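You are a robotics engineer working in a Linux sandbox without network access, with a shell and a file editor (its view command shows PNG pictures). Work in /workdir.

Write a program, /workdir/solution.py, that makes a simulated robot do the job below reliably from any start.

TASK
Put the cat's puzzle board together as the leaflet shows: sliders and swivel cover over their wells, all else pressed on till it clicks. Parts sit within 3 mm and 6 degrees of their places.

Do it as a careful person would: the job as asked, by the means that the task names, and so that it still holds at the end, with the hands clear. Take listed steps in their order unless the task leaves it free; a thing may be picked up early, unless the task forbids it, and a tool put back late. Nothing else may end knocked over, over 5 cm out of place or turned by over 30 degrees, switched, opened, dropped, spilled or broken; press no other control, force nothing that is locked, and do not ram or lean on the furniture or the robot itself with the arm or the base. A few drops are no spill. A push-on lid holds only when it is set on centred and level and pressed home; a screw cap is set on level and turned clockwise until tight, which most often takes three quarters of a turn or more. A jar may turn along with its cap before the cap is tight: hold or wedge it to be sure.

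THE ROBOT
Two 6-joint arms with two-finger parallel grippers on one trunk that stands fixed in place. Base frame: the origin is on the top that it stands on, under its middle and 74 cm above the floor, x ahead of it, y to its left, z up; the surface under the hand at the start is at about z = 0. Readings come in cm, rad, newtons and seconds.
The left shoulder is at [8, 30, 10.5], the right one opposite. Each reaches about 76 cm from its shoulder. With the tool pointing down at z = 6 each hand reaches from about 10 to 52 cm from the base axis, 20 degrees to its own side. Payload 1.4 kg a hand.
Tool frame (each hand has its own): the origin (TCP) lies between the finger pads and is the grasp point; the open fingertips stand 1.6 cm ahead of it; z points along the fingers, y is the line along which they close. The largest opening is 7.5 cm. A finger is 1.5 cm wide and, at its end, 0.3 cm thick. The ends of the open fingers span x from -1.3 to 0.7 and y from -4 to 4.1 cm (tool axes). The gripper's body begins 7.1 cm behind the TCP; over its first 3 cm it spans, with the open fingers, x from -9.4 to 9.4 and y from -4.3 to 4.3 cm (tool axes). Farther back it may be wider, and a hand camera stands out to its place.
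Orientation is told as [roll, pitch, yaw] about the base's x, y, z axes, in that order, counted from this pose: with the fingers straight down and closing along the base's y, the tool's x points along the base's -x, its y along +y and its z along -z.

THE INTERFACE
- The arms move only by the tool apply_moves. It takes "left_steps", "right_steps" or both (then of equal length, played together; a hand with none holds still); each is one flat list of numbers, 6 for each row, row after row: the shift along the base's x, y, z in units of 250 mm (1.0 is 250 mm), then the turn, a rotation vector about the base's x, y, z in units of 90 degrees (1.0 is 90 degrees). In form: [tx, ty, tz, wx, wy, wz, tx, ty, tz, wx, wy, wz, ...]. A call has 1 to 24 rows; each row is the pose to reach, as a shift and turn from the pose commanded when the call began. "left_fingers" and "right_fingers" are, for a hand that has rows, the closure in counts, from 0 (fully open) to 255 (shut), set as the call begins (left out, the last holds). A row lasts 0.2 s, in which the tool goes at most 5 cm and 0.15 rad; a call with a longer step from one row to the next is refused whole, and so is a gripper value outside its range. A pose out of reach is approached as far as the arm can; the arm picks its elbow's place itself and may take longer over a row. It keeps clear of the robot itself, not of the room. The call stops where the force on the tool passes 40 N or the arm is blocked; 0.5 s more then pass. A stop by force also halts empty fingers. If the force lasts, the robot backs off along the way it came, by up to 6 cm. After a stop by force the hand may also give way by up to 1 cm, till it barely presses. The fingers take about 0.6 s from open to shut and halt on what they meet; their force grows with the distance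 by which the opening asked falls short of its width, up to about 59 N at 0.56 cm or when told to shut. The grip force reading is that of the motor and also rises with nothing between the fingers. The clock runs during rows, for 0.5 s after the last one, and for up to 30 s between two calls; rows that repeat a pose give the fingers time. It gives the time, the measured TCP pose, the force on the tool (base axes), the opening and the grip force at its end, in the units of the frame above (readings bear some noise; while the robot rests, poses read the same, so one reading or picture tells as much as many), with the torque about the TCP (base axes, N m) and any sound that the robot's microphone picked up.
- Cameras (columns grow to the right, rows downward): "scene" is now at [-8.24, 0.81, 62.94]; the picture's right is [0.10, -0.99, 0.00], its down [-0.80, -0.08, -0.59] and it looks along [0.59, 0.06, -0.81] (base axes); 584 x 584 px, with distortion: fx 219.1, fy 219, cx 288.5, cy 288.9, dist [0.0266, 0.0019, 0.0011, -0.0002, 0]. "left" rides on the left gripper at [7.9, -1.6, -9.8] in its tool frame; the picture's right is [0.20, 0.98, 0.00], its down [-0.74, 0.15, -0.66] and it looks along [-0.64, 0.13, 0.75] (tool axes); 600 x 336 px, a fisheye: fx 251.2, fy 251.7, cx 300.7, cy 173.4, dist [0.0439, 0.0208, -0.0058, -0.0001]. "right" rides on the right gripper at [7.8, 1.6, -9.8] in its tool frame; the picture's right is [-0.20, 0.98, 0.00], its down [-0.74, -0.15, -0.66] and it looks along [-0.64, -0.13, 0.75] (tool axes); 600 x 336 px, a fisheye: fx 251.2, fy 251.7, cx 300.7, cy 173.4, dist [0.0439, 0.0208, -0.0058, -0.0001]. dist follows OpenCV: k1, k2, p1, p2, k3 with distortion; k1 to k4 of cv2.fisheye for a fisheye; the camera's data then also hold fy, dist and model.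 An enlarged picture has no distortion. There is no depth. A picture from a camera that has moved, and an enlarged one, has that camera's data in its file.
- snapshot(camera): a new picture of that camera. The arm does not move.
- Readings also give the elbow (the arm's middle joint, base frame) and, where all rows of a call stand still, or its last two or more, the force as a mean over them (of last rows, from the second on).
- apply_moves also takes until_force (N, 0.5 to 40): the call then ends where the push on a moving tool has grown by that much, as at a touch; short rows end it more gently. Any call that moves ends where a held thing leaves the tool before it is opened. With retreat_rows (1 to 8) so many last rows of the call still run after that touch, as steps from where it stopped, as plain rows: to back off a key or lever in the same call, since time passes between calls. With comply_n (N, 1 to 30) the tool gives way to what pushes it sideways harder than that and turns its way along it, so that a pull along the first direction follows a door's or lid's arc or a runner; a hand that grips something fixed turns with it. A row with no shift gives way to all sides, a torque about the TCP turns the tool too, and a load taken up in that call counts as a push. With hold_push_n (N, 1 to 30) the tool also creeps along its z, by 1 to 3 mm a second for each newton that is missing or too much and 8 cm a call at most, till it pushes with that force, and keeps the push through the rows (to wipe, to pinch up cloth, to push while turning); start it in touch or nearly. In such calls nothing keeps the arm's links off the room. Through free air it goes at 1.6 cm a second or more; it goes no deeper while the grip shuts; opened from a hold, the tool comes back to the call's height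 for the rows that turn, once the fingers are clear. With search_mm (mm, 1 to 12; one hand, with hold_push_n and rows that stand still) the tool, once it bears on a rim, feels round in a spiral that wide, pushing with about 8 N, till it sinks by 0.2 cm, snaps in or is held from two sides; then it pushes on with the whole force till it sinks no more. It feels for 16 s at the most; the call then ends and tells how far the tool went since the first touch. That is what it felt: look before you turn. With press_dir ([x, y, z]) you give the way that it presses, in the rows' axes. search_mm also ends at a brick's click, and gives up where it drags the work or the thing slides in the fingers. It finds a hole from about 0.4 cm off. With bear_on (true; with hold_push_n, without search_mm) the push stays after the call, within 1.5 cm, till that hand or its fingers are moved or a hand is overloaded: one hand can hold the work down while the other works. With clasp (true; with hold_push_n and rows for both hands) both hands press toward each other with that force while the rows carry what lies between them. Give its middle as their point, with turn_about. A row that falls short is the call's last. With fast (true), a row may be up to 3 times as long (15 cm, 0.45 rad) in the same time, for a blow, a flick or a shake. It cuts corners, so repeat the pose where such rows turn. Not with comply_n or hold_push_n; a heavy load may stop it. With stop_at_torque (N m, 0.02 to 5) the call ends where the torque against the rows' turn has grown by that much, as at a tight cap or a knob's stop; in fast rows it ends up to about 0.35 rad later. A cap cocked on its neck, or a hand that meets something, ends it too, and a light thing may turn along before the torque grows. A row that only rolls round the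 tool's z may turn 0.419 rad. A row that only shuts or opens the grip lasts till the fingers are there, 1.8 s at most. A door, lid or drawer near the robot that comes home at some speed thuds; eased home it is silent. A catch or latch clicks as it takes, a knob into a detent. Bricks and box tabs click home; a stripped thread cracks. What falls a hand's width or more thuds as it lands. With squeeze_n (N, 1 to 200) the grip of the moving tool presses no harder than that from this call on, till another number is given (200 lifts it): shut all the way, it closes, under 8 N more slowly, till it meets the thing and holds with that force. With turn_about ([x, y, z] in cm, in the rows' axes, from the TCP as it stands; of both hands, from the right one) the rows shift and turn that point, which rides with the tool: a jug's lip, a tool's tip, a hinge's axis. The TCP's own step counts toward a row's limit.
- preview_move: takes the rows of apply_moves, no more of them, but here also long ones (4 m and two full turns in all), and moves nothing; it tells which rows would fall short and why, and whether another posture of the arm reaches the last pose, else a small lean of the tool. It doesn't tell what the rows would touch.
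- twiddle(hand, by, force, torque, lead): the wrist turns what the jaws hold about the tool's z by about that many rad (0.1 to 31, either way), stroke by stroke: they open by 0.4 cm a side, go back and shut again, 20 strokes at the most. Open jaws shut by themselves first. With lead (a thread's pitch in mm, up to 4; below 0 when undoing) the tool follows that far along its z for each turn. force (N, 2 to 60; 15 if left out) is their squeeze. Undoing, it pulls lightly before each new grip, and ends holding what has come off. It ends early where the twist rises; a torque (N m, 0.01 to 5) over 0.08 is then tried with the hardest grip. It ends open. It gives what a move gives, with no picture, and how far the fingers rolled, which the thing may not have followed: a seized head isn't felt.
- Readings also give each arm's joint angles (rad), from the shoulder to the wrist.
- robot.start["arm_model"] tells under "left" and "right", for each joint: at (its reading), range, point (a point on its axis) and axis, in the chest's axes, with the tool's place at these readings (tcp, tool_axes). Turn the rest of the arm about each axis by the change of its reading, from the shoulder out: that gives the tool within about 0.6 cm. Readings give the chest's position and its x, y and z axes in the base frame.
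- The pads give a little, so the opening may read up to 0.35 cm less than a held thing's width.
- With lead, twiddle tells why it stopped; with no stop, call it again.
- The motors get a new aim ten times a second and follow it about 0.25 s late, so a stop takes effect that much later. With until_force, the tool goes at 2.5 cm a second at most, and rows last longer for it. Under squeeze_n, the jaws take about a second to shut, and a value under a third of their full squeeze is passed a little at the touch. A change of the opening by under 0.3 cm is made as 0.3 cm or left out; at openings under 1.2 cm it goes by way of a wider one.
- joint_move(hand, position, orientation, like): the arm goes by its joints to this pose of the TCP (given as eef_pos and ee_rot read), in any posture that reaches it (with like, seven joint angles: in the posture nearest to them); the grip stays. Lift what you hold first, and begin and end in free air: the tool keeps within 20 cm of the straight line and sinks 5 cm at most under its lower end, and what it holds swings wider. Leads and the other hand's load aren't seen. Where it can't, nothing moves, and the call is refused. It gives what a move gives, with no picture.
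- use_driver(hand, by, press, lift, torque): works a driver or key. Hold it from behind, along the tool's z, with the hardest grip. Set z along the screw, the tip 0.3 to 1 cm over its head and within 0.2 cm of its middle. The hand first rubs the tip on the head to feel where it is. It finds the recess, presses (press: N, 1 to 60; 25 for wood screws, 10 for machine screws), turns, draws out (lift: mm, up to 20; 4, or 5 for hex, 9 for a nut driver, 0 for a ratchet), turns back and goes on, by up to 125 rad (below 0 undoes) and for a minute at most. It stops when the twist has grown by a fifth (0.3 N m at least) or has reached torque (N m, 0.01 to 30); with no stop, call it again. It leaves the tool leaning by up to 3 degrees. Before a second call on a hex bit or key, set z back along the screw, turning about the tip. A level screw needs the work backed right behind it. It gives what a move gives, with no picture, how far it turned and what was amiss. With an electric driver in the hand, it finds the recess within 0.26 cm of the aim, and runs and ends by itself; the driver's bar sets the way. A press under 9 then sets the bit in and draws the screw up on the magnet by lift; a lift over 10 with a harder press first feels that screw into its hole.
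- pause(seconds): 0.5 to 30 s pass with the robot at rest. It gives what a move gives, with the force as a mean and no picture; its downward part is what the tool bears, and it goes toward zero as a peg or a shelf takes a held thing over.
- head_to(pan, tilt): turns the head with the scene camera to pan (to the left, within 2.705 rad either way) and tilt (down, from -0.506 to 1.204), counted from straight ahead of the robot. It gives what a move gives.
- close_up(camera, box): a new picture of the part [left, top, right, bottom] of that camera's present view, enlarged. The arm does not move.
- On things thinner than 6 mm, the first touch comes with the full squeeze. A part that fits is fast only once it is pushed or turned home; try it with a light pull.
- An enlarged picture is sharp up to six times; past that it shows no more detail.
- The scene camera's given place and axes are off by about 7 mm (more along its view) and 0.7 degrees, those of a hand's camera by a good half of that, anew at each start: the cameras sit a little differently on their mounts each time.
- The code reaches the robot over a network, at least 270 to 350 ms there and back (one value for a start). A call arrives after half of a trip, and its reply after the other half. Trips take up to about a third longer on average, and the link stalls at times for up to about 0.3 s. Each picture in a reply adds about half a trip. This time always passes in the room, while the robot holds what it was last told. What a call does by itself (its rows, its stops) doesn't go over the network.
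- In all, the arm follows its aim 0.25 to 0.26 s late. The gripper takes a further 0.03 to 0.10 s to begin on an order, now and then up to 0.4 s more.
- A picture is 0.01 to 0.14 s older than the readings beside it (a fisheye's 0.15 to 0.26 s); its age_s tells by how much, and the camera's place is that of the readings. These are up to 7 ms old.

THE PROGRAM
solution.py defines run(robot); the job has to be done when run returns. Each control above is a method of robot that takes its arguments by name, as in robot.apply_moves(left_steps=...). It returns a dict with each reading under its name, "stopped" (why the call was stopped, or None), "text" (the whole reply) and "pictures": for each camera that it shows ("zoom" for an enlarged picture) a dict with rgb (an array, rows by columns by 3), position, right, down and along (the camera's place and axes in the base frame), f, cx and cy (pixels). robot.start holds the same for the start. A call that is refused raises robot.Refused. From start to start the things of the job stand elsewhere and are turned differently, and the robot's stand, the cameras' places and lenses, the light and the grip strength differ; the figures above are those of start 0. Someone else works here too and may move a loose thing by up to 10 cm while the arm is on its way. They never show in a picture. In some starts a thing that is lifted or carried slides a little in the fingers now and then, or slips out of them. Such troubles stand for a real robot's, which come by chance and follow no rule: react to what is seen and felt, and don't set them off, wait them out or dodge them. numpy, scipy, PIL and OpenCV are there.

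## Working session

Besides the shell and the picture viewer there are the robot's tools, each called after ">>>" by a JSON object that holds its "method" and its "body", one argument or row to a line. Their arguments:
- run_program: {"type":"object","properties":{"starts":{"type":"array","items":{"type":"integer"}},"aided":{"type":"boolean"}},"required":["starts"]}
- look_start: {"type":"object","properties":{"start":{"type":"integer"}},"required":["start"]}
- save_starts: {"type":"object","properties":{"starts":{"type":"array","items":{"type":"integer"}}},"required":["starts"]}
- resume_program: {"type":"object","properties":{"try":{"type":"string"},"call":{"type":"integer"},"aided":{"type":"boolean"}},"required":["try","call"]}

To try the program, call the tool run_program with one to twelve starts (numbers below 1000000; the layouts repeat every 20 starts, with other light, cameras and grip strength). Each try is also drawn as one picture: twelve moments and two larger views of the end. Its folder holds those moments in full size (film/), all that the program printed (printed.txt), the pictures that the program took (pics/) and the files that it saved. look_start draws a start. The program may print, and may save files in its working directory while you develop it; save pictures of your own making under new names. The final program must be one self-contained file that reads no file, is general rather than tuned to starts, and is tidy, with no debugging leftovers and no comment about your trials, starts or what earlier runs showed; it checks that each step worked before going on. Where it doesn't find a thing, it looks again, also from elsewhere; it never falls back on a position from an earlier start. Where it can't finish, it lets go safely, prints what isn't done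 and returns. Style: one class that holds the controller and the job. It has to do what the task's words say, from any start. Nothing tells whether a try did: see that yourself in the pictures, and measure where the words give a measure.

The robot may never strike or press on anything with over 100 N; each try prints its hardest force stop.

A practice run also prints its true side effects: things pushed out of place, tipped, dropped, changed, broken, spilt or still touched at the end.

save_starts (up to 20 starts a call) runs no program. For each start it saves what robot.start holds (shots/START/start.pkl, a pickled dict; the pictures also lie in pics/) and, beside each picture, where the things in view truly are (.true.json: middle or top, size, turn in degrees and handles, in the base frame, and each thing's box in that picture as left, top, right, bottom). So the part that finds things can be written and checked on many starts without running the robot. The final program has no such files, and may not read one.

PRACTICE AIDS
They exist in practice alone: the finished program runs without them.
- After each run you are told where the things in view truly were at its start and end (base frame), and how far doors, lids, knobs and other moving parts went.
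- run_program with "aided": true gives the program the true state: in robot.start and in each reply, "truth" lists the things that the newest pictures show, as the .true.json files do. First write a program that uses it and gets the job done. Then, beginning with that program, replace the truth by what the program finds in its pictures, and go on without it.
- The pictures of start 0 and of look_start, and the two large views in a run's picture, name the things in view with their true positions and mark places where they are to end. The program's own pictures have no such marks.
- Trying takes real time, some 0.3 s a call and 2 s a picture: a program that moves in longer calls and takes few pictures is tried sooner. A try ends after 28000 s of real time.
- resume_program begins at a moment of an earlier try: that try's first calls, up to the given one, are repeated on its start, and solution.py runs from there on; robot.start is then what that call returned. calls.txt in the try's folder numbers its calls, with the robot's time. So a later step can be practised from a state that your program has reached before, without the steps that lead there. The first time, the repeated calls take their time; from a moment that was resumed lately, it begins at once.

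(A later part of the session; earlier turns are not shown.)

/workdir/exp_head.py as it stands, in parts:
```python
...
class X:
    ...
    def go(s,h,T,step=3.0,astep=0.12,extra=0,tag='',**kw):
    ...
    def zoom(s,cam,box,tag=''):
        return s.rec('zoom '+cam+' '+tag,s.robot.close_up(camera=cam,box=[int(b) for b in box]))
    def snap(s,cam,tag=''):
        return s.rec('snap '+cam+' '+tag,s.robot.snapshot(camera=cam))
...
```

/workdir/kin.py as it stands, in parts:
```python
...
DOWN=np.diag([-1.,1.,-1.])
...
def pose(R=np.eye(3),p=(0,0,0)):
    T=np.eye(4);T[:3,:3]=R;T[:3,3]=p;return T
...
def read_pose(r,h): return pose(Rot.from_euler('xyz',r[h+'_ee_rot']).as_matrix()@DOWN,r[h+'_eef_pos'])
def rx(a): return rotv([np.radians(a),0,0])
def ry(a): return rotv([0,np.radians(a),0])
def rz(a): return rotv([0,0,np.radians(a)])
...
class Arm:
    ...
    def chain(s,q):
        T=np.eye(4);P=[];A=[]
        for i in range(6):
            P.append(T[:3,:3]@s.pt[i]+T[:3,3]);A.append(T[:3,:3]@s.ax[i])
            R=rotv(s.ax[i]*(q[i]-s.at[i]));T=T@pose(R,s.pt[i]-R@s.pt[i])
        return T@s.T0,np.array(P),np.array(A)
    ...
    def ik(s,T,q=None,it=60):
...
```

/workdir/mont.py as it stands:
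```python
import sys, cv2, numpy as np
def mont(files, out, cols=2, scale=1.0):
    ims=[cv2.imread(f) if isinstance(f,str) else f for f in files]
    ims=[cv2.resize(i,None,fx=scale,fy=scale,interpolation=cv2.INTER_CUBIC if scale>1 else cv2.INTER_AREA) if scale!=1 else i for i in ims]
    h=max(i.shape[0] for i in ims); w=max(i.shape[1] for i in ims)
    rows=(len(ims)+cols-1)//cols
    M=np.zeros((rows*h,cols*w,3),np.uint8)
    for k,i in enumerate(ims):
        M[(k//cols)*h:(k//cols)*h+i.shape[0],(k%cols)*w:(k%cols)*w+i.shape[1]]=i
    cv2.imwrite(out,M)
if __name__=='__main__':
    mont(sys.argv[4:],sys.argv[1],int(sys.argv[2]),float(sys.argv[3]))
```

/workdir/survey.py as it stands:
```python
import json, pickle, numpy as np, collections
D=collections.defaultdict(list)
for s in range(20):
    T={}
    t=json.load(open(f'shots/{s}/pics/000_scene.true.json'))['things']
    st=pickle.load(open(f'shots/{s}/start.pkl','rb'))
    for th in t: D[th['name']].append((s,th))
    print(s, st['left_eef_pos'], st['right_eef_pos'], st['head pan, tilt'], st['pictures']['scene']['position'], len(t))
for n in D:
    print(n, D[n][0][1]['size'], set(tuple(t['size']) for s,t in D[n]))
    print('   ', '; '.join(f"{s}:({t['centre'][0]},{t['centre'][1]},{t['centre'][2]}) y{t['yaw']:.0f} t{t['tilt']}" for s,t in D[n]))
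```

```bash
cd /workdir; P=runs/003_start0/pics; ls $P | tr '\n' ' '; python3 mont.py v/a.png 3 1 $(ls $P/*zoom.png | head -6);  python3 mont.py v/b.png 3 1 $(ls $P/*right.png | tail -1) $(ls $P/*zoom.png | tail -2)
```

```text
000_left.json 000_left.png 000_right.json 000_right.png 000_scene.json 000_scene.png 003_zoom.json 003_zoom.png 006_zoom.json 006_zoom.png 008_zoom.json 008_zoom.png 011_zoom.json 011_zoom.png 013_zoom.json 013_zoom.png 016_zoom.json 016_zoom.png 017_right.json 017_right.png 018_zoom.json 018_zoom.png 019_zoom.json 019_zoom.png 
```

View /workdir/v/a.png

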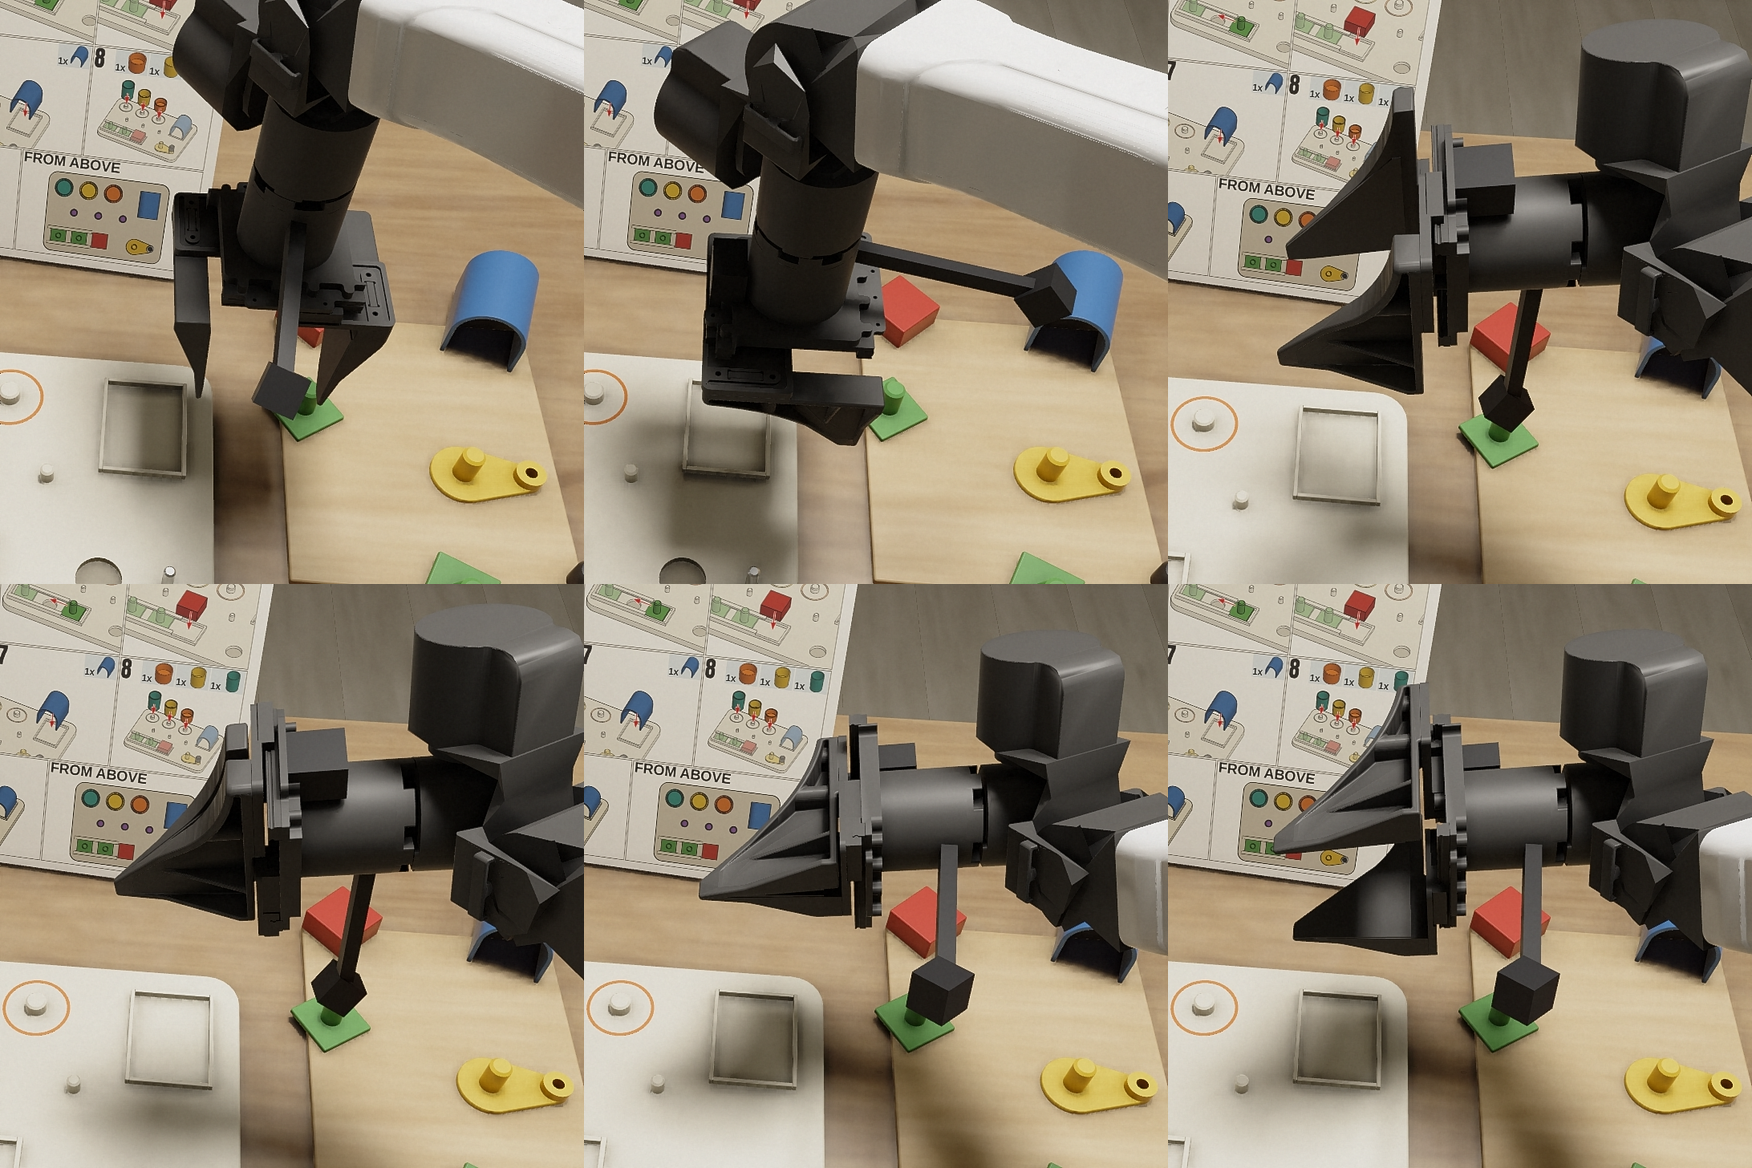

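View /workdir/v/b.png

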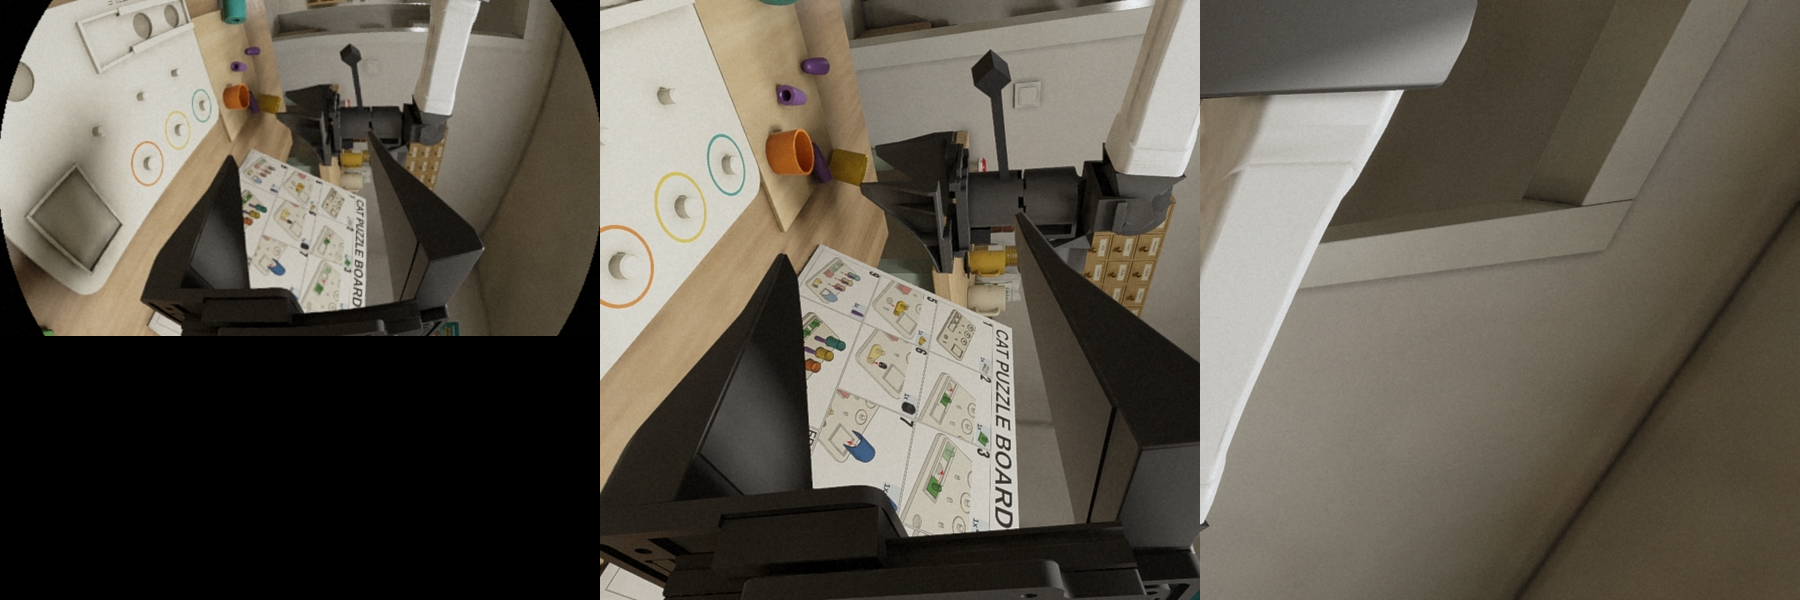

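```bash
cd /workdir; cat > e2.py <<'EOF'
def run(robot):
    x=X(robot);h='right'
    P=np.array([30,-52.]);b=np.degrees(np.arctan2(P[1]+30,P[0]-6))
    x.go(h,pose(rz(b)@DOWN,[*P,13]))
    # lean sideways (about the radial axis); roll picks which side of the gripper is lowest
    for lean,roll,fing in [(0,0,255),(30,-90,255),(45,-90,255),(60,-90,255),(75,-90,255),(75,-90,0),(60,0,0),(60,0,255),(30,90,255),(45,90,255),(60,90,255)]:
        R=rz(b)@rx(-lean)@rz(roll)@DOWN
        x.go(h,pose(R,[*P,11]),right_fingers=fing,tag='up')
        r=x.go(h,pose(R,[*P,-0.5]),step=0.8,until_force=12,tag='down')
        M=read_pose(r,h)
        print('## lean',lean,'roll',roll,'fing',fing,'camera z',round((M@[7.8,1.6,-9.8,1])[2],1),'tcp',M[:3,3],r['stopped'],r['right_moment'],r['right_force'])
        x.cmd[h]=M.copy()
        x.go(h,pose(M[:3,:3],M[:3,3]+[0,0,6]),tag='lift')
        x.cmd[h]=read_pose(x.r,h)
EOF
cat kin.py exp_head.py e2.py > solution.py
python3 - <<'EOF'
import pickle,sys
sys.path.insert(0,'/workdir')
from kin import *
np.set_printoptions(precision=2,suppress=True)
st=pickle.load(open('/workdir/shots/7/start.pkl','rb'))
a=Arm(st,'right')
P=np.array([30,-52.]);b=np.degrees(np.arctan2(P[1]+30,P[0]-6))
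for lean,roll,fing in [(0,0,255),(30,-90,255),(45,-90,255),(60,-90,255),(75,-90,255),(75,-90,0),(60,0,0),(60,0,255),(30,90,255),(45,90,255),(60,90,255)]:
    R=rz(b)@rx(-lean)@rz(roll)@DOWN
    for z in (11,1):
        T=pose(R,[*P,z]);q,e=a.ik(T);print(lean,roll,z,q,round(e,2),(T@[7.8,1.6,-9.8,1])[:3],a.chain(q)[1][4])
EOF
```

```text
0 0 11 [-0.74  0.38  1.43  1.33  1.57  0.  ] 0.0 [ 25.33 -45.55  20.8 ] [ 36.15 -57.64  27.63]
0 0 1 [-0.74  0.45  1.74  0.96  1.57  0.  ] 0.0 [ 25.33 -45.55  10.8 ] [ 36.15 -57.64  17.64]
30 -90 11 [-0.6   0.24  1.62  1.36  2.09  1.73] 0.0 [ 39.06 -44.49  15.59] [ 36.28 -50.92  27.3 ]
30 -90 1 [-0.6   0.33  1.91  0.98  2.09  1.73] 0.0 [ 39.06 -44.49   5.59] [ 36.28 -50.92  17.3 ]
45 -90 11 [-0.48  0.33  1.58  1.48  2.32  1.93] 0.0 [ 39.59 -43.91  12.41] [ 39.24 -47.4   24.9 ]
45 -90 1 [-0.48  0.43  1.85  1.11  2.32  1.93] 0.0 [ 39.59 -43.91   2.41] [ 39.24 -47.4   14.9 ]
60 -90 11 [-0.38  0.47  1.53  1.54  2.52  2.06] 3.33 [ 39.55 -43.95   9.15] [ 42.7  -44.73  21.22]
60 -90 1 [-0.38  0.6   1.74  1.34  2.52  2.06] 3.14 [ 39.55 -43.95  -0.85] [ 41.37 -44.3   11.13]
75 -90 11 [-0.3   0.69  1.4   1.54  2.71  2.06] 9.8 [ 38.94 -44.62   6.  ] [ 47.23 -42.7   15.81]
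75 -90 1 [-0.31  0.83  1.6   1.54  2.67  2.06] 8.52 [ 38.94 -44.62  -4.  ] [ 43.4  -42.1    5.82]
75 -90 11 [-0.3   0.69  1.4   1.54  2.71  2.06] 9.8 [ 38.94 -44.62   6.  ] [ 47.23 -42.7   15.81]
75 -90 1 [-0.31  0.83  1.6   1.54  2.67  2.06] 8.52 [ 38.94 -44.62  -4.  ] [ 43.4  -42.1    5.82]
60 0 11 [-0.37  0.7   1.31  1.54  2.51  0.66] 4.5 [ 30.53 -39.88  14.51] [ 47.48 -46.1   17.43]
60 0 1 [-0.37  0.84  1.49  1.37  2.51  0.66] 0.0 [ 30.53 -39.88   4.51] [ 46.1  -45.57   7.21]
60 0 11 [-0.37  0.7   1.31  1.54  2.51  0.66] 4.5 [ 30.53 -39.88  14.51] [ 47.48 -46.1   17.43]
60 0 1 [-0.37  0.84  1.49  1.37  2.51  0.66] 0.0 [ 30.53 -39.88   4.51] [ 46.1  -45.57   7.21]
30 90 11 [-0.39  0.37  1.63  1.34  2.06 -1.16] 0.0 [ 27.57 -52.29  23.39] [ 41.78 -44.52  22.43]
30 90 1 [-0.39  0.5   1.86  0.98  2.06 -1.16] 0.0 [ 27.57 -52.29  13.39] [ 41.78 -44.52  12.43]
45 90 11 [-0.31  0.49  1.61  1.43  2.27 -1.  ] 0.0 [ 29.78 -49.88  23.45] [ 43.52 -42.16  18.14]
45 90 1 [-0.31  0.66  1.78  1.1   2.27 -1.  ] 0.0 [ 29.78 -49.88  13.45] [ 43.52 -42.16   8.14]
60 90 11 [-0.27  0.65  1.57  1.54  2.45 -0.78] 1.23 [ 31.92 -47.54  22.65] [ 44.61 -40.7   13.02]
60 90 1 [-0.27  0.86  1.66  1.29  2.45 -0.78] 0.0 [ 31.92 -47.54  12.65] [ 44.21 -40.59   3.07]
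```

```bash
cd /workdir; cat > e2.py <<'EOF'
def run(robot):
    x=X(robot);h='right'
    P=np.array([34,-56.]);b=np.degrees(np.arctan2(P[1]+30,P[0]-6))
    x.go(h,pose(rz(b)@DOWN,[*P,13]))
    tests=[('down',np.eye(3),255),('cam45',ry(-45),255),('cam55',ry(-55),255),('cam65',ry(-65),255),('down',np.eye(3),255),('body40',rx(-40)@rz(90),255),('body55',rx(-55)@rz(90),255),('body55open',rx(-55)@rz(90),0),('side55open',rx(-55),0),('side55shut',rx(-55),255)]
    for name,L,fing in tests:
        R=rz(b)@L@DOWN
        x.go(h,pose(R,[*P,9]),right_fingers=fing,tag='up')
        r=x.go(h,pose(R,[*P,-0.5]),step=0.8,until_force=12,tag='down')
        M=read_pose(r,h)
        print('##',name,'camera z',round((M@[7.8,1.6,-9.8,1])[2],1),'corner z',round((M@[-9.4,0,-7.1,1])[2],1),'tcp',M[:3,3],r['stopped'],r['right_moment'],r['right_force'])
        if name=='cam45':print(r['text'])
        x.cmd[h]=M.copy()
        x.go(h,pose(M[:3,:3],M[:3,3]+[0,0,5]),tag='lift')
        x.cmd[h]=read_pose(x.r,h)
EOF
cat kin.py exp_head.py e2.py > solution.py
cat > e3.py <<'EOF'
def run(robot):
    x=X(robot);rng=np.random.default_rng(1)
    B=np.array([t['centre'] for t in robot.start['truth'] if t['name']=='cat puzzle base'][0])
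    for h,sg in(('right',-1),('left',1)):
        home=x.cmd[h].copy();n=0
        q=x.arm[h].at
        while n<16:
            p=B+[rng.uniform(-8,9),sg*rng.uniform(-6,13),rng.uniform(5,11)]
            b=np.degrees(np.arctan2(p[1]-30*sg,p[0]-6))
            R=rz(b)@ry(-rng.uniform(0,25))@rx(rng.uniform(-20,20))@rz(rng.uniform(-90,90))@DOWN
            T=pose(R,p);q1,e=x.arm[h].ik(T,q)
            cam=(T@[7.9,0,-9.8,1])[:3];al=R@[-.64,0,.75];hit=cam+al*(2-cam[2])/al[2]
            if e>0.05 or np.abs(hit-B)[0]>7 or np.abs(hit-B)[1]>13 or abs(q1[5])>1.9 or abs(q1[5]-q[5])>2.2:continue
            q=q1;n+=1
            x.go(h,T,extra=2);x.snap(h)
            if n%4==0:x.zoom(h,[170,20,430,280])
        x.go(h,home)
EOF
```

```text
(no output)
```

>>> {"method": "run_program", "body": {
  "starts": [7]
}}

```text
start 7: the program ran to its end; ended at 75 s after 31 calls; force stops 0; side effects: none; picture: runs/004_start7/film.png
truly, at the start (base frame, cm): cat puzzle base middle [28.1, 12.3, 2.0], turned -87.0 degrees; green slider middle [25.5, -12.5, 2.3], turned -90.0 degrees; green slider middle [33.5, -12.5, 2.3], turned -90.0 degrees; yellow swivel cover middle [32.2, -24.9, 2.3], turned -45.0 degrees; teal treat pot middle [38.7, 39.8, 3.0], turned 152.0 degrees; yellow treat pot middle [26.0, 37.5, 3.2], turned -90.0 degrees; orange treat pot middle [32.2, 49.3, 2.5], turned -115.0 degrees; purple peg middle [45.3, 43.8, 1.7], turned -115.0 degrees; purple peg middle [22.8, 46.8, 1.7], turned -104.0 degrees; purple peg middle [39.2, 50.8, 1.7], turned -109.0 degrees; red stop block middle [46.3, -9.7, 1.9], turned -132.0 degrees; blue tunnel middle [44.9, -23.9, 3.5], turned 47.0 degrees; black pin cap middle [24.6, -28.0, 1.8], turned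 -111.0 degrees; slider board middle [34.0, -18.5, 0.4], turned -90.0 degrees; treat pot board middle [34.0, 42.5, 0.4], turned -90.0 degrees; cat puzzle leaflet middle [60.7, 9.2, 13.3], turned -90.0 degrees
truly, at the end (base frame, cm): cat puzzle base middle [28.1, 12.3, 2.0], turned -87.0 degrees; green slider middle [25.5, -12.5, 2.3], turned -90.0 degrees; green slider middle [33.5, -12.5, 2.3], turned -90.0 degrees; yellow swivel cover middle [32.2, -24.9, 2.3], turned -45.0 degrees; teal treat pot middle [38.7, 39.8, 3.0], turned 152.0 degrees; yellow treat pot middle [26.0, 37.5, 3.2], turned -90.0 degrees; orange treat pot middle [32.2, 49.3, 2.5], turned -115.0 degrees; purple peg middle [45.3, 43.8, 1.7], turned -115.0 degrees; purple peg middle [22.8, 46.8, 1.7], turned -104.0 degrees; purple peg middle [39.2, 50.8, 1.7], turned -109.0 degrees; red stop block middle [46.3, -9.7, 1.9], turned -132.0 degrees; blue tunnel middle [44.9, -23.9, 3.5], turned 47.0 degrees; black pin cap middle [24.6, -28.0, 1.8], turned -111.0 degrees; treat pot board middle [34.0, 42.5, 0.4], turned -90.0 degrees; cat puzzle leaflet middle [60.7, 9.2, 13.3], turned -90.0 degrees; slider board middle [34.0, -18.5, 0.4], turned -90.0 degrees
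w lies on the row's line, as far along as the tool got [] 2.6s
## body55 camera z 17.2 corner z 1.5 tcp [ 33.92 -55.99   5.26] stopped in row 8 (right hand): the force on the tool changed by as much as was asked; the commanded pose now lies on the row's line, as far along as the tool got [-0.02, 0.08, 0.03] [-2.9, 1.5, 1.0]
lift t 56.2 err [-0.12 -0.06 -0.96] [ 0.2 -1.  -0.5] F [2.1, -0.1, -1.5] w 0.0 None [] 0.9s
up t 57.9 err [ 0.05 -0.01  0.18] [ 0.1 -0.2  0.4] F [1.1, -1.0, 0.5] w 7.5 None [] 1.4s
down t 61.0 err [ 0.02 -0.03  5.92] [0.2 0.5 0.6] F [-2.0, 0.9, 0.6] w 7.5 stopped in row 7 (right hand): the force on the tool changed by as much as was asked; the commanded pose now lies on the row's line, as far along as the tool got [] 2.0s
## body55open camera z 17.4 corner z 1.8 tcp [ 34.02 -56.03   5.42] stopped in row 7 (right hand): the force on the tool changed by as much as was asked; the commanded pose now lies on the row's line, as far along as the tool got [0.02, 0.08, 0.04] [-2.0, 0.9, 0.6]
lift t 62.4 err [ 0.05  0.06 -1.21] [-0.1 -0.8 -0.2] F [0.7, 0.8, -2.2] w 7.5 None [] 0.9s
up t 64.0 err [-0.26 -0.02  0.18] [39.1 42.2 41.6] F [-3.4, 0.9, -0.1] w 7.5 None [] 1.3s
down t 66.8 err [-0.38 -0.1   6.8 ] [39.2 42.5 41.6] F [-2.4, 1.7, 0.6] w 7.5 stopped in row 6 (right hand): the force on the tool changed by as much as was asked; the commanded pose now lies on the row's line, as far along as the tool got [] 1.7s
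## side55open camera z 17.5 corner z 3.2 tcp [ 33.62 -56.1    6.3 ] stopped in row 6 (right hand): the force on the tool changed by as much as was asked; the commanded pose now lies on the row's line, as far along as the tool got [0.0, 0.03, 0.0] [-2.4, 1.7, 0.6]
lift t 68.1 err [ 0.01 -0.05 -1.75] [-0.3 -0.6 -0. ] F [-0.8, 0.8, -1.2] w 7.5 None [] 0.8s
up t 69.5 err [-0.5  -0.13  0.48] [31.6 34.4 34.6] F [-4.1, 1.4, -0.2] w 0.0 None [] 1.2s
down t 73.2 err [-0.53 -0.18  4.65] [31.4 34.9 34.6] F [-1.9, 1.4, 0.3] w 0.0 stopped in row 9 (right hand): the force on the tool changed by as much as was asked; the commanded pose now lies on the row's line, as far along as the tool got [] 2.5s
## side55shut camera z 14.4 corner z 1.8 tcp [ 33.47 -56.18   4.15] stopped in row 9 (right hand): the force on the tool changed by as much as was asked; the commanded pose now lies on the row's line, as far along as the tool got [-0.04, 0.06, 0.01] [-1.9, 1.4, 0.3]
lift t 74.6 err [ 0.09  0.   -0.3 ] [-0.1 -0.2  0. ] F [6.0, -1.0, -2.6] w 0.0 None [] 1.2s
```

```bash
cd /workdir; cut -c1-170 runs/004_start7/printed.txt | head -70; cat kin.py exp_head.py e3.py > solution.py
```

```text
 t 2.5 err [-0.2   0.07 -0.09] [-0.3 -0.4 -0. ] F [-2.9, 4.4, -3.2] w 7.5 None [] 1.9s
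up t 4.3 err [-0.09  0.   -0.01] [ 0.1  0.1 -0. ] F [-0.9, -0.5, 0.1] w 0.0 None [] 1.3s
down t 9.1 err [-0.06 -0.09  0.05] [-0.1 -0.1 -0. ] F [0.1, -0.1, 1.6] w 0.0 None [] 3.1s
## down camera z 9.3 corner z 6.7 tcp [ 33.94 -56.09  -0.45] None [0.01, 0.02, 0.02] [0.1, -0.1, 1.6]
lift t 10.4 err [ 0.09  0.11 -0.18] [0.2 0.2 0. ] F [2.1, -2.9, -2.3] w 0.0 None [] 1.0s
up t 12.7 err [-0.13 -0.07  0.13] [-0.3  0.   0. ] F [2.9, -3.0, 1.1] w 0.0 None [] 1.6s
down t 17.5 err [-0.07 -0.02  0.14] [-0.1 -0.   0.1] F [-0.8, 1.8, 1.9] w 0.0 None [] 3.1s
## cam45 camera z 1.0 corner z 11.3 tcp [ 33.93 -56.02  -0.36] None [0.04, 0.06, 0.04] [-0.8, 1.8, 1.9]
t: 17.5
left_eef_pos: [39.95, 29.78, 12.01]
left_ee_rot: [-0.004, -0.005, 0.0]
left_force: [0.1, 0.5, 0.3]
left_moment: [0.04, 0.02, -0.01]
left_gripper_width: 7.5
left_grasp_force: 0.1
left_joint angles: [0.005, 0.431, 0.0, 1.318, 1.388, 1.567, 0.005]
left_elbow: [19.0, 29.91, 34.51]
right_eef_pos: [33.93, -56.02, -0.36]
right_ee_rot: [-0.002, -0.787, -0.745]
right_force: [-0.8, 1.8, 1.9]
right_moment: [0.04, 0.06, 0.04]
right_gripper_width: 0.0
right_grasp_force: 40.7
right_joint angles: [-0.75, 0.136, 0.0, 2.412, -0.194, 1.569, -0.003]
right_elbow: [10.09, -33.8, 36.68]
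right joints allow a turn about the tool's z of: [2.094, -2.094]
chest position: [-0.01, -0.01, 10.51]
chest axes: [[1.0, 0.0, 0.0], [0.0, 1.0, 0.0], [0.0, 0.0, 1.0]]
head pan, tilt: [0.187, 1.007]
lift t 18.9 err [-0.06 -0.04 -0.11] [-0.1 -0.1 -0.1] F [1.2, -1.4, -2.5] w 0.0 None [] 1.2s
up t 20.2 err [ 0.07 -0.04  0.08] [0.2 0.4 0. ] F [0.3, 0.3, -4.3] w 0.0 None [] 0.8s
down t 24.5 err [0.12 0.08 2.14] [0.4 0.3 0.1] F [0.3, -1.7, 3.4] w 0.0 stopped in row 11 (right hand): the force on the tool changed by as much as was asked; the command
## cam55 camera z 1.0 corner z 13.4 tcp [ 34.12 -55.92   1.64] stopped in row 11 (right hand): the force on the tool changed by as much as was asked; the commanded pose n
lift t 25.8 err [ 0.03  0.   -0.06] [-0.3 -0.3 -0. ] F [-2.2, 1.3, -2.6] w 0.0 None [] 1.2s
up t 27.1 err [0.01 0.02 0.05] [-0.2  0.2 -0. ] F [2.8, -1.4, 0.3] w 0.0 None [] 0.8s
down t 30.3 err [-0.02  0.1   4.64] [-0.1  0.2  0. ] F [-2.7, 2.0, 4.9] w 0.0 stopped in row 8 (right hand): the force on the tool changed by as much as was asked; the co
## cam65 camera z 1.2 corner z 15.7 tcp [ 33.98 -55.9    4.14] stopped in row 8 (right hand): the force on the tool changed by as much as was asked; the commanded pose no
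lift t 31.6 err [ 0.08  0.04 -0.23] [0.1 0.1 0. ] F [-0.8, 0.2, -3.6] w 0.0 None [] 1.2s
up t 34.6 err [-0.13  0.    0.17] [ 0.1 -0.1 -0. ] F [-5.7, 3.9, -2.4] w 0.0 None [] 2.1s
down t 39.3 err [-0.14 -0.06  0.2 ] [ 0.1 -0.1 -0. ] F [2.6, -1.3, 0.4] w 0.0 None [] 3.5s
## down camera z 9.5 corner z 6.8 tcp [ 33.86 -56.06  -0.3 ] None [0.03, 0.01, -0.02] [2.6, -1.3, 0.4]
lift t 40.7 err [ 0.01  0.01 -0.23] [ 0.1  0.1 -0. ] F [-3.5, 2.2, -1.4] w 0.0 None [] 1.3s
up t 44.6 err [-0.02 -0.03  0.09] [ 0.4 -0.2 -0.1] F [7.2, -2.4, 0.0] w 0.0 None [] 2.9s
down t 48.9 err [-0.05 -0.06  2.67] [0.2 0.  0.1] F [-0.7, 0.0, 2.4] w 0.0 stopped in row 11 (right hand): the force on the tool changed by as much as was asked; the comm
## body40 camera z 14.7 corner z 1.6 tcp [ 33.95 -56.06   2.17] stopped in row 11 (right hand): the force on the tool changed by as much as was asked; the commanded pose 
lift t 50.2 err [ 0.12  0.02 -0.24] [-0.1 -0.1  0.1] F [-0.6, -0.6, -1.9] w 0.0 None [] 1.0s
up t 51.6 err [-0.05  0.01  0.15] [ 0.1 -0.3 -0.1] F [2.3, -1.3, 0.3] w 0.0 None [] 1.4s
down t 54.9 err [-0.08  0.01  5.76] [-0.3  0.8  0.5] F [-2.9, 1.5, 1.0] w 0.0 stopped in row 8 (right hand): the force on the tool changed by as much as was asked; the co
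## body55 camera z 17.2 corner z 1.5 tcp [ 33.92 -55.99   5.26] stopped in row 8 (right hand): the force on the tool changed by as much as was asked; the commanded pose n
lift t 56.2 err [-0.12 -0.06 -0.96] [ 0.2 -1.  -0.5] F [2.1, -0.1, -1.5] w 0.0 None [] 0.9s
up t 57.9 err [ 0.05 -0.01  0.18] [ 0.1 -0.2  0.4] F [1.1, -1.0, 0.5] w 7.5 None [] 1.4s
down t 61.0 err [ 0.02 -0.03  5.92] [0.2 0.5 0.6] F [-2.0, 0.9, 0.6] w 7.5 stopped in row 7 (right hand): the force on the tool changed by as much as was asked; the comma
## body55open camera z 17.4 corner z 1.8 tcp [ 34.02 -56.03   5.42] stopped in row 7 (right hand): the force on the tool changed by as much as was asked; the commanded po
lift t 62.4 err [ 0.05  0.06 -1.21] [-0.1 -0.8 -0.2] F [0.7, 0.8, -2.2] w 7.5 None [] 0.9s
up t 64.0 err [-0.26 -0.02  0.18] [39.1 42.2 41.6] F [-3.4, 0.9, -0.1] w 7.5 None [] 1.3s
down t 66.8 err [-0.38 -0.1   6.8 ] [39.2 42.5 41.6] F [-2.4, 1.7, 0.6] w 7.5 stopped in row 6 (right hand): the force on the tool changed by as much as was asked; the co
## side55open camera z 17.5 corner z 3.2 tcp [ 33.62 -56.1    6.3 ] stopped in row 6 (right hand): the force on the tool changed by as much as was asked; the commanded po
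lift t 68.1 err [ 0.01 -0.05 -1.75] [-0.3 -0.6 -0. ] F [-0.8, 0.8, -1.2] w 7.5 None [] 0.8s
up t 69.5 err [-0.5  -0.13  0.48] [31.6 34.4 34.6] F [-4.1, 1.4, -0.2] w 0.0 None [] 1.2s
down t 73.2 err [-0.53 -0.18  4.65] [31.4 34.9 34.6] F [-1.9, 1.4, 0.3] w 0.0 stopped in row 9 (right hand): the force on the tool changed by as much as was asked; the co
## side55shut camera z 14.4 corner z 1.8 tcp [ 33.47 -56.18   4.15] stopped in row 9 (right hand): the force on the tool changed by as much as was asked; the commanded po
lift t 74.6 err [ 0.09  0.   -0.3 ] [-0.1 -0.2  0. ] F [6.0, -1.0, -2.6] w 0.0 None [] 1.2s
```

>>> {"method": "run_program", "body": {
  "starts": [14],
  "aided": true
}}

```text
start 14: the program ran to its end; ended at 123 s after 74 calls; force stops 0; side effects: none; picture: runs/005_start14/film.png
truly, at the start (base frame, cm): cat puzzle base middle [29.8, 0.4, 2.0], turned -88.0 degrees; green slider middle [20.5, -22.5, 2.3], turned -90.0 degrees; green slider middle [28.5, -22.5, 2.3], turned -90.0 degrees; yellow swivel cover middle [26.5, -33.0, 2.3], turned -90.0 degrees; yellow treat pot middle [27.7, 42.2, 3.2], turned 164.0 degrees; orange treat pot middle [40.4, 25.3, 2.5], turned -146.0 degrees; purple peg middle [31.3, 20.5, 1.0], turned -124.0 degrees; purple peg middle [29.4, 33.3, 1.8], turned -152.0 degrees; purple peg middle [36.1, 40.1, 1.8], turned -87.0 degrees; red stop block middle [37.3, -24.5, 1.9], turned 56.0 degrees; blue tunnel middle [36.2, -39.6, 3.1], turned -64.0 degrees; black pin cap middle [36.0, -31.4, 1.8], turned 104.0 degrees; slider board middle [29.0, -28.5, 0.4], turned -90.0 degrees; treat pot board middle [29.0, 32.5, 0.4], turned -90.0 degrees; cat puzzle leaflet middle [57.0, -1.6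, 13.3], turned -91.0 degrees
truly, at the end (base frame, cm): cat puzzle base middle [29.8, 0.4, 2.0], turned -88.0 degrees; green slider middle [20.5, -22.5, 2.3], turned -90.0 degrees; green slider middle [28.5, -22.5, 2.3], turned -90.0 degrees; yellow swivel cover middle [26.5, -33.0, 2.3], turned -90.0 degrees; yellow treat pot middle [27.7, 42.2, 3.2], turned 164.0 degrees; orange treat pot middle [40.4, 25.3, 2.5], turned -146.0 degrees; purple peg middle [31.3, 20.5, 1.0], turned -124.0 degrees; purple peg middle [29.4, 33.3, 1.8], turned -152.0 degrees; purple peg middle [36.1, 40.1, 1.8], turned -87.0 degrees; red stop block middle [37.3, -24.5, 1.9], turned 56.0 degrees; blue tunnel middle [36.2, -39.6, 3.1], turned -64.0 degrees; black pin cap middle [36.0, -31.4, 1.8], turned 104.0 degrees; slider board middle [29.0, -28.5, 0.4], turned -90.0 degrees; treat pot board middle [29.0, 32.5, 0.4], turned -90.0 degrees; cat puzzle leaflet middle [57.0, -1.6, 13.3], turned -91.0 degrees
  0.07] [-0.1 -0.1  0. ] F [2.0, 1.0, 1.2] w 7.5 None [] 2.9s
 t 25.1 err [ 0.06 -0.03  0.06] [-0.2 -0.2 -0.1] F [-0.8, -1.2, 0.1] w 7.5 None [] 1.5s
 t 28.1 err [-0.19 -0.05 -0.02] [ 0.1  0.1 -0.2] F [2.5, 2.0, 1.4] w 7.5 None [] 1.8s
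 t 31.5 err [ 0.06 -0.07 -0.08] [-0.  -0.  -0.3] F [1.6, 1.3, 0.9] w 7.5 None [] 1.6s
 t 35.6 err [-0.05 -0.01  0.13] [ 0.1 -0.  -0.2] F [-1.5, -2.0, -1.7] w 7.5 None [] 2.5s
 t 38.0 err [0.   0.01 0.14] [ 0.3 -0.1 -0.3] F [-1.0, -2.7, -0.8] w 7.5 None [] 1.4s
 t 41.2 err [-0.    0.03 -0.1 ] [ 0.1 -0.3 -0. ] F [-2.5, -2.8, -1.1] w 7.5 None [] 1.8s
 t 44.2 err [-0.02  0.02  0.03] [0.  0.4 0.3] F [2.5, 2.9, 0.7] w 7.5 None [] 1.5s
 t 46.5 err [ 0.01 -0.05  0.02] [-0.1 -0.2 -0.2] F [0.9, 0.6, -0.3] w 7.5 None [] 1.4s
 t 50.8 err [-0.    0.07  0.04] [ 0.3  0.3 -0.1] F [-0.8, -0.8, -0.4] w 7.5 None [] 2.7s
 t 55.4 err [-0.05 -0.03 -0.18] [-0.2  0.   0.1] F [2.1, 2.3, -0.1] w 7.5 None [] 2.7s
 t 60.0 err [-0.02  0.02 -0.06] [ 0.1 -0.1 -0.2] F [6.7, -1.4, 1.4] w 7.5 None [] 2.2s
 t 63.4 err [ 0.08 -0.1  -0.03] [-0.2 -0.1 -0.1] F [-1.0, 0.3, -1.6] w 7.5 None [] 2.1s
 t 66.8 err [-0.05  0.03  0.13] [-0.3  0.   0.2] F [-1.6, 3.1, -1.2] w 7.5 None [] 2.0s
 t 69.6 err [-0.01 -0.04  0.14] [-0.1  0.3 -0.1] F [0.2, -3.7, 1.3] w 7.5 None [] 1.7s
 t 73.1 err [ 0.03  0.   -0.1 ] [-0.  -0.3 -0.3] F [-1.4, 0.6, -0.7] w 7.5 None [] 2.2s
 t 77.0 err [ 0.09 -0.   -0.04] [ 0.1 -0.2 -0. ] F [-4.0, 1.9, -0.3] w 7.5 None [] 2.1s
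 t 82.1 err [ 0.02  0.02 -0.06] [0.1 0.3 0.4] F [0.9, -1.5, 0.2] w 7.5 None [] 3.2s
 t 85.7 err [-0.09 -0.04 -0.04] [-0.2  0.2  0.1] F [-1.5, 1.0, -0.1] w 7.5 None [] 2.0s
 t 89.4 err [-0.    0.01  0.02] [ 0.2 -0.1 -0.1] F [1.9, -2.5, 1.1] w 7.5 None [] 2.3s
 t 92.9 err [-0.14  0.01 -0.05] [0.2 0.5 0.4] F [2.2, -3.1, 1.9] w 7.5 None [] 1.8s
 t 95.8 err [-0.    0.12  0.01] [0.4 0.2 0. ] F [1.4, -2.0, 0.3] w 7.5 None [] 1.8s
 t 98.6 err [-0.02  0.19 -0.03] [-0.2 -0.1 -0.2] F [-2.4, 1.3, -1.3] w 7.5 None [] 1.6s
 t 102.3 err [ 0.1   0.06 -0.13] [ 0.1  0.1 -0.1] F [3.1, -3.0, 0.5] w 7.5 None [] 2.4s
 t 108.3 err [-0.06  0.06 -0.06] [0.2 0.3 0.2] F [0.2, -3.2, 0.1] w 7.5 None [] 3.7s
 t 112.0 err [ 0.05 -0.03 -0.04] [ 0.1 -0.3 -0.1] F [-1.7, 3.0, -1.1] w 7.5 None [] 2.5s
 t 115.3 err [ 0.05  0.01 -0.05] [-0.3  0.1  0.2] F [1.2, -3.2, 1.0] w 7.5 None [] 2.1s
 t 117.6 err [ 0.05 -0.02 -0.07] [ 0.1  0.2 -0. ] F [0.5, -2.3, 0.8] w 7.5 None [] 1.4s
 t 122.5 err [ 0.09  0.04 -0.06] [-0.2 -0.2 -0.2] F [-6.0, 0.4, -3.3] w 7.5 None [] 2.8s
```

```bash
cd /workdir; P=runs/004_start7/film; ls $P; python3 mont.py v/a.png 3 1 $P/01_*.png $P/03_*.png $P/07_*.png; P=runs/005_start14/pics;  python3 mont.py v/b.png 4 0.8 $(ls $P/*zoom.png)
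```

```text
00_0s.png
01_9s.png
02_17s.png
03_24s.png
04_30s.png
05_39s.png
06_50s.png
07_56s.png
08_62s.png
09_68s.png
10_73s.png
11_75s.png
```

View /workdir/v/a.png

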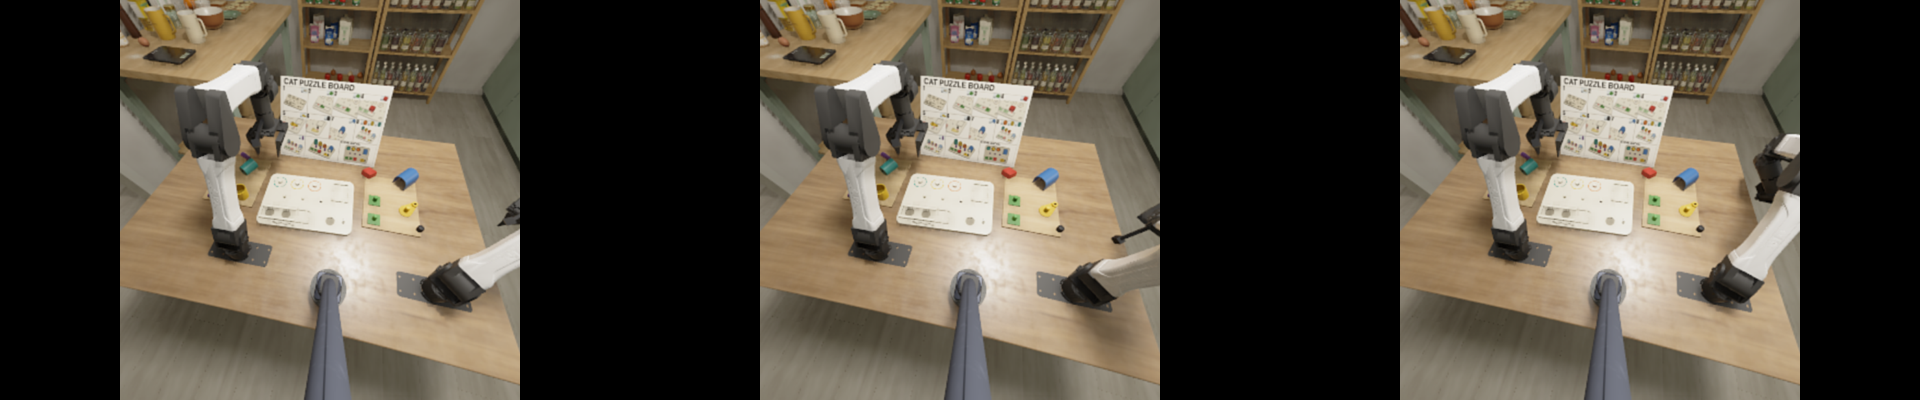

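View /workdir/v/b.png

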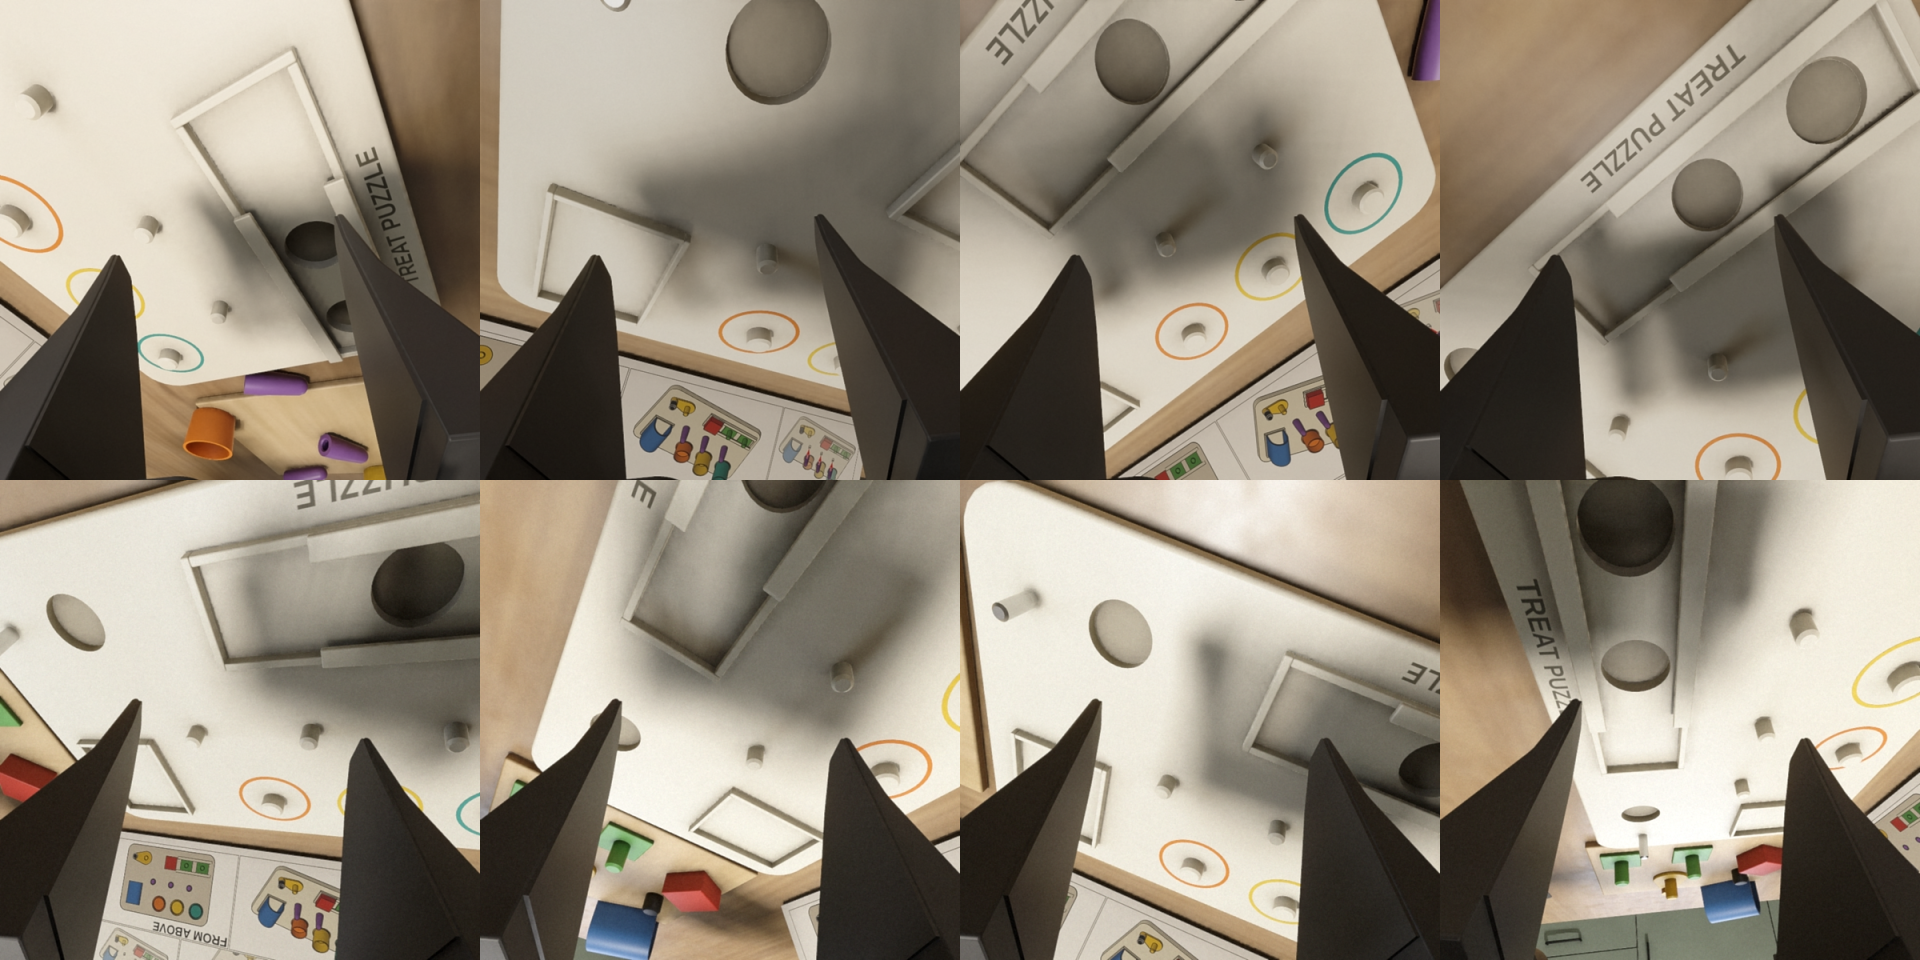

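```bash
cd /workdir
python3 - <<'EOF'
import cv2,json,numpy as np
P='/workdir/runs/002_start0/pics/006_zoom'
c=json.load(open(P+'.json'));im=cv2.imread(P+'.png')
R=np.array([c['right'],c['down'],c['along']]);o=np.array(c['position'])
s=40
u,v=np.meshgrid(np.arange(-19,19,1/s),np.arange(14,-14,-1/s))
W=np.stack([27.6+v,8.8-u,np.full_like(u,1.6)],-1)
C=(W-o)@R.T
out=cv2.remap(im,(c['f']*C[...,0]/C[...,2]+c['cx']).astype('f'),(c['f']*C[...,1]/C[...,2]+c['cy']).astype('f'),cv2.INTER_CUBIC)
for k in range(-18,19,2):
    cv2.line(out,((k+19)*s,0),((k+19)*s,15),(255,0,0),1);cv2.putText(out,str(k),((k+19)*s-8,30),0,0.5,(255,0,0))
for k in range(-12,13,2):
    cv2.line(out,(0,(14-k)*s),(15,(14-k)*s),(255,0,0),1);cv2.putText(out,str(k),(18,(14-k)*s+4),0,0.5,(255,0,0))
cv2.imwrite('/workdir/v/a.png',out)
EOF
```

```text
(no output)
```

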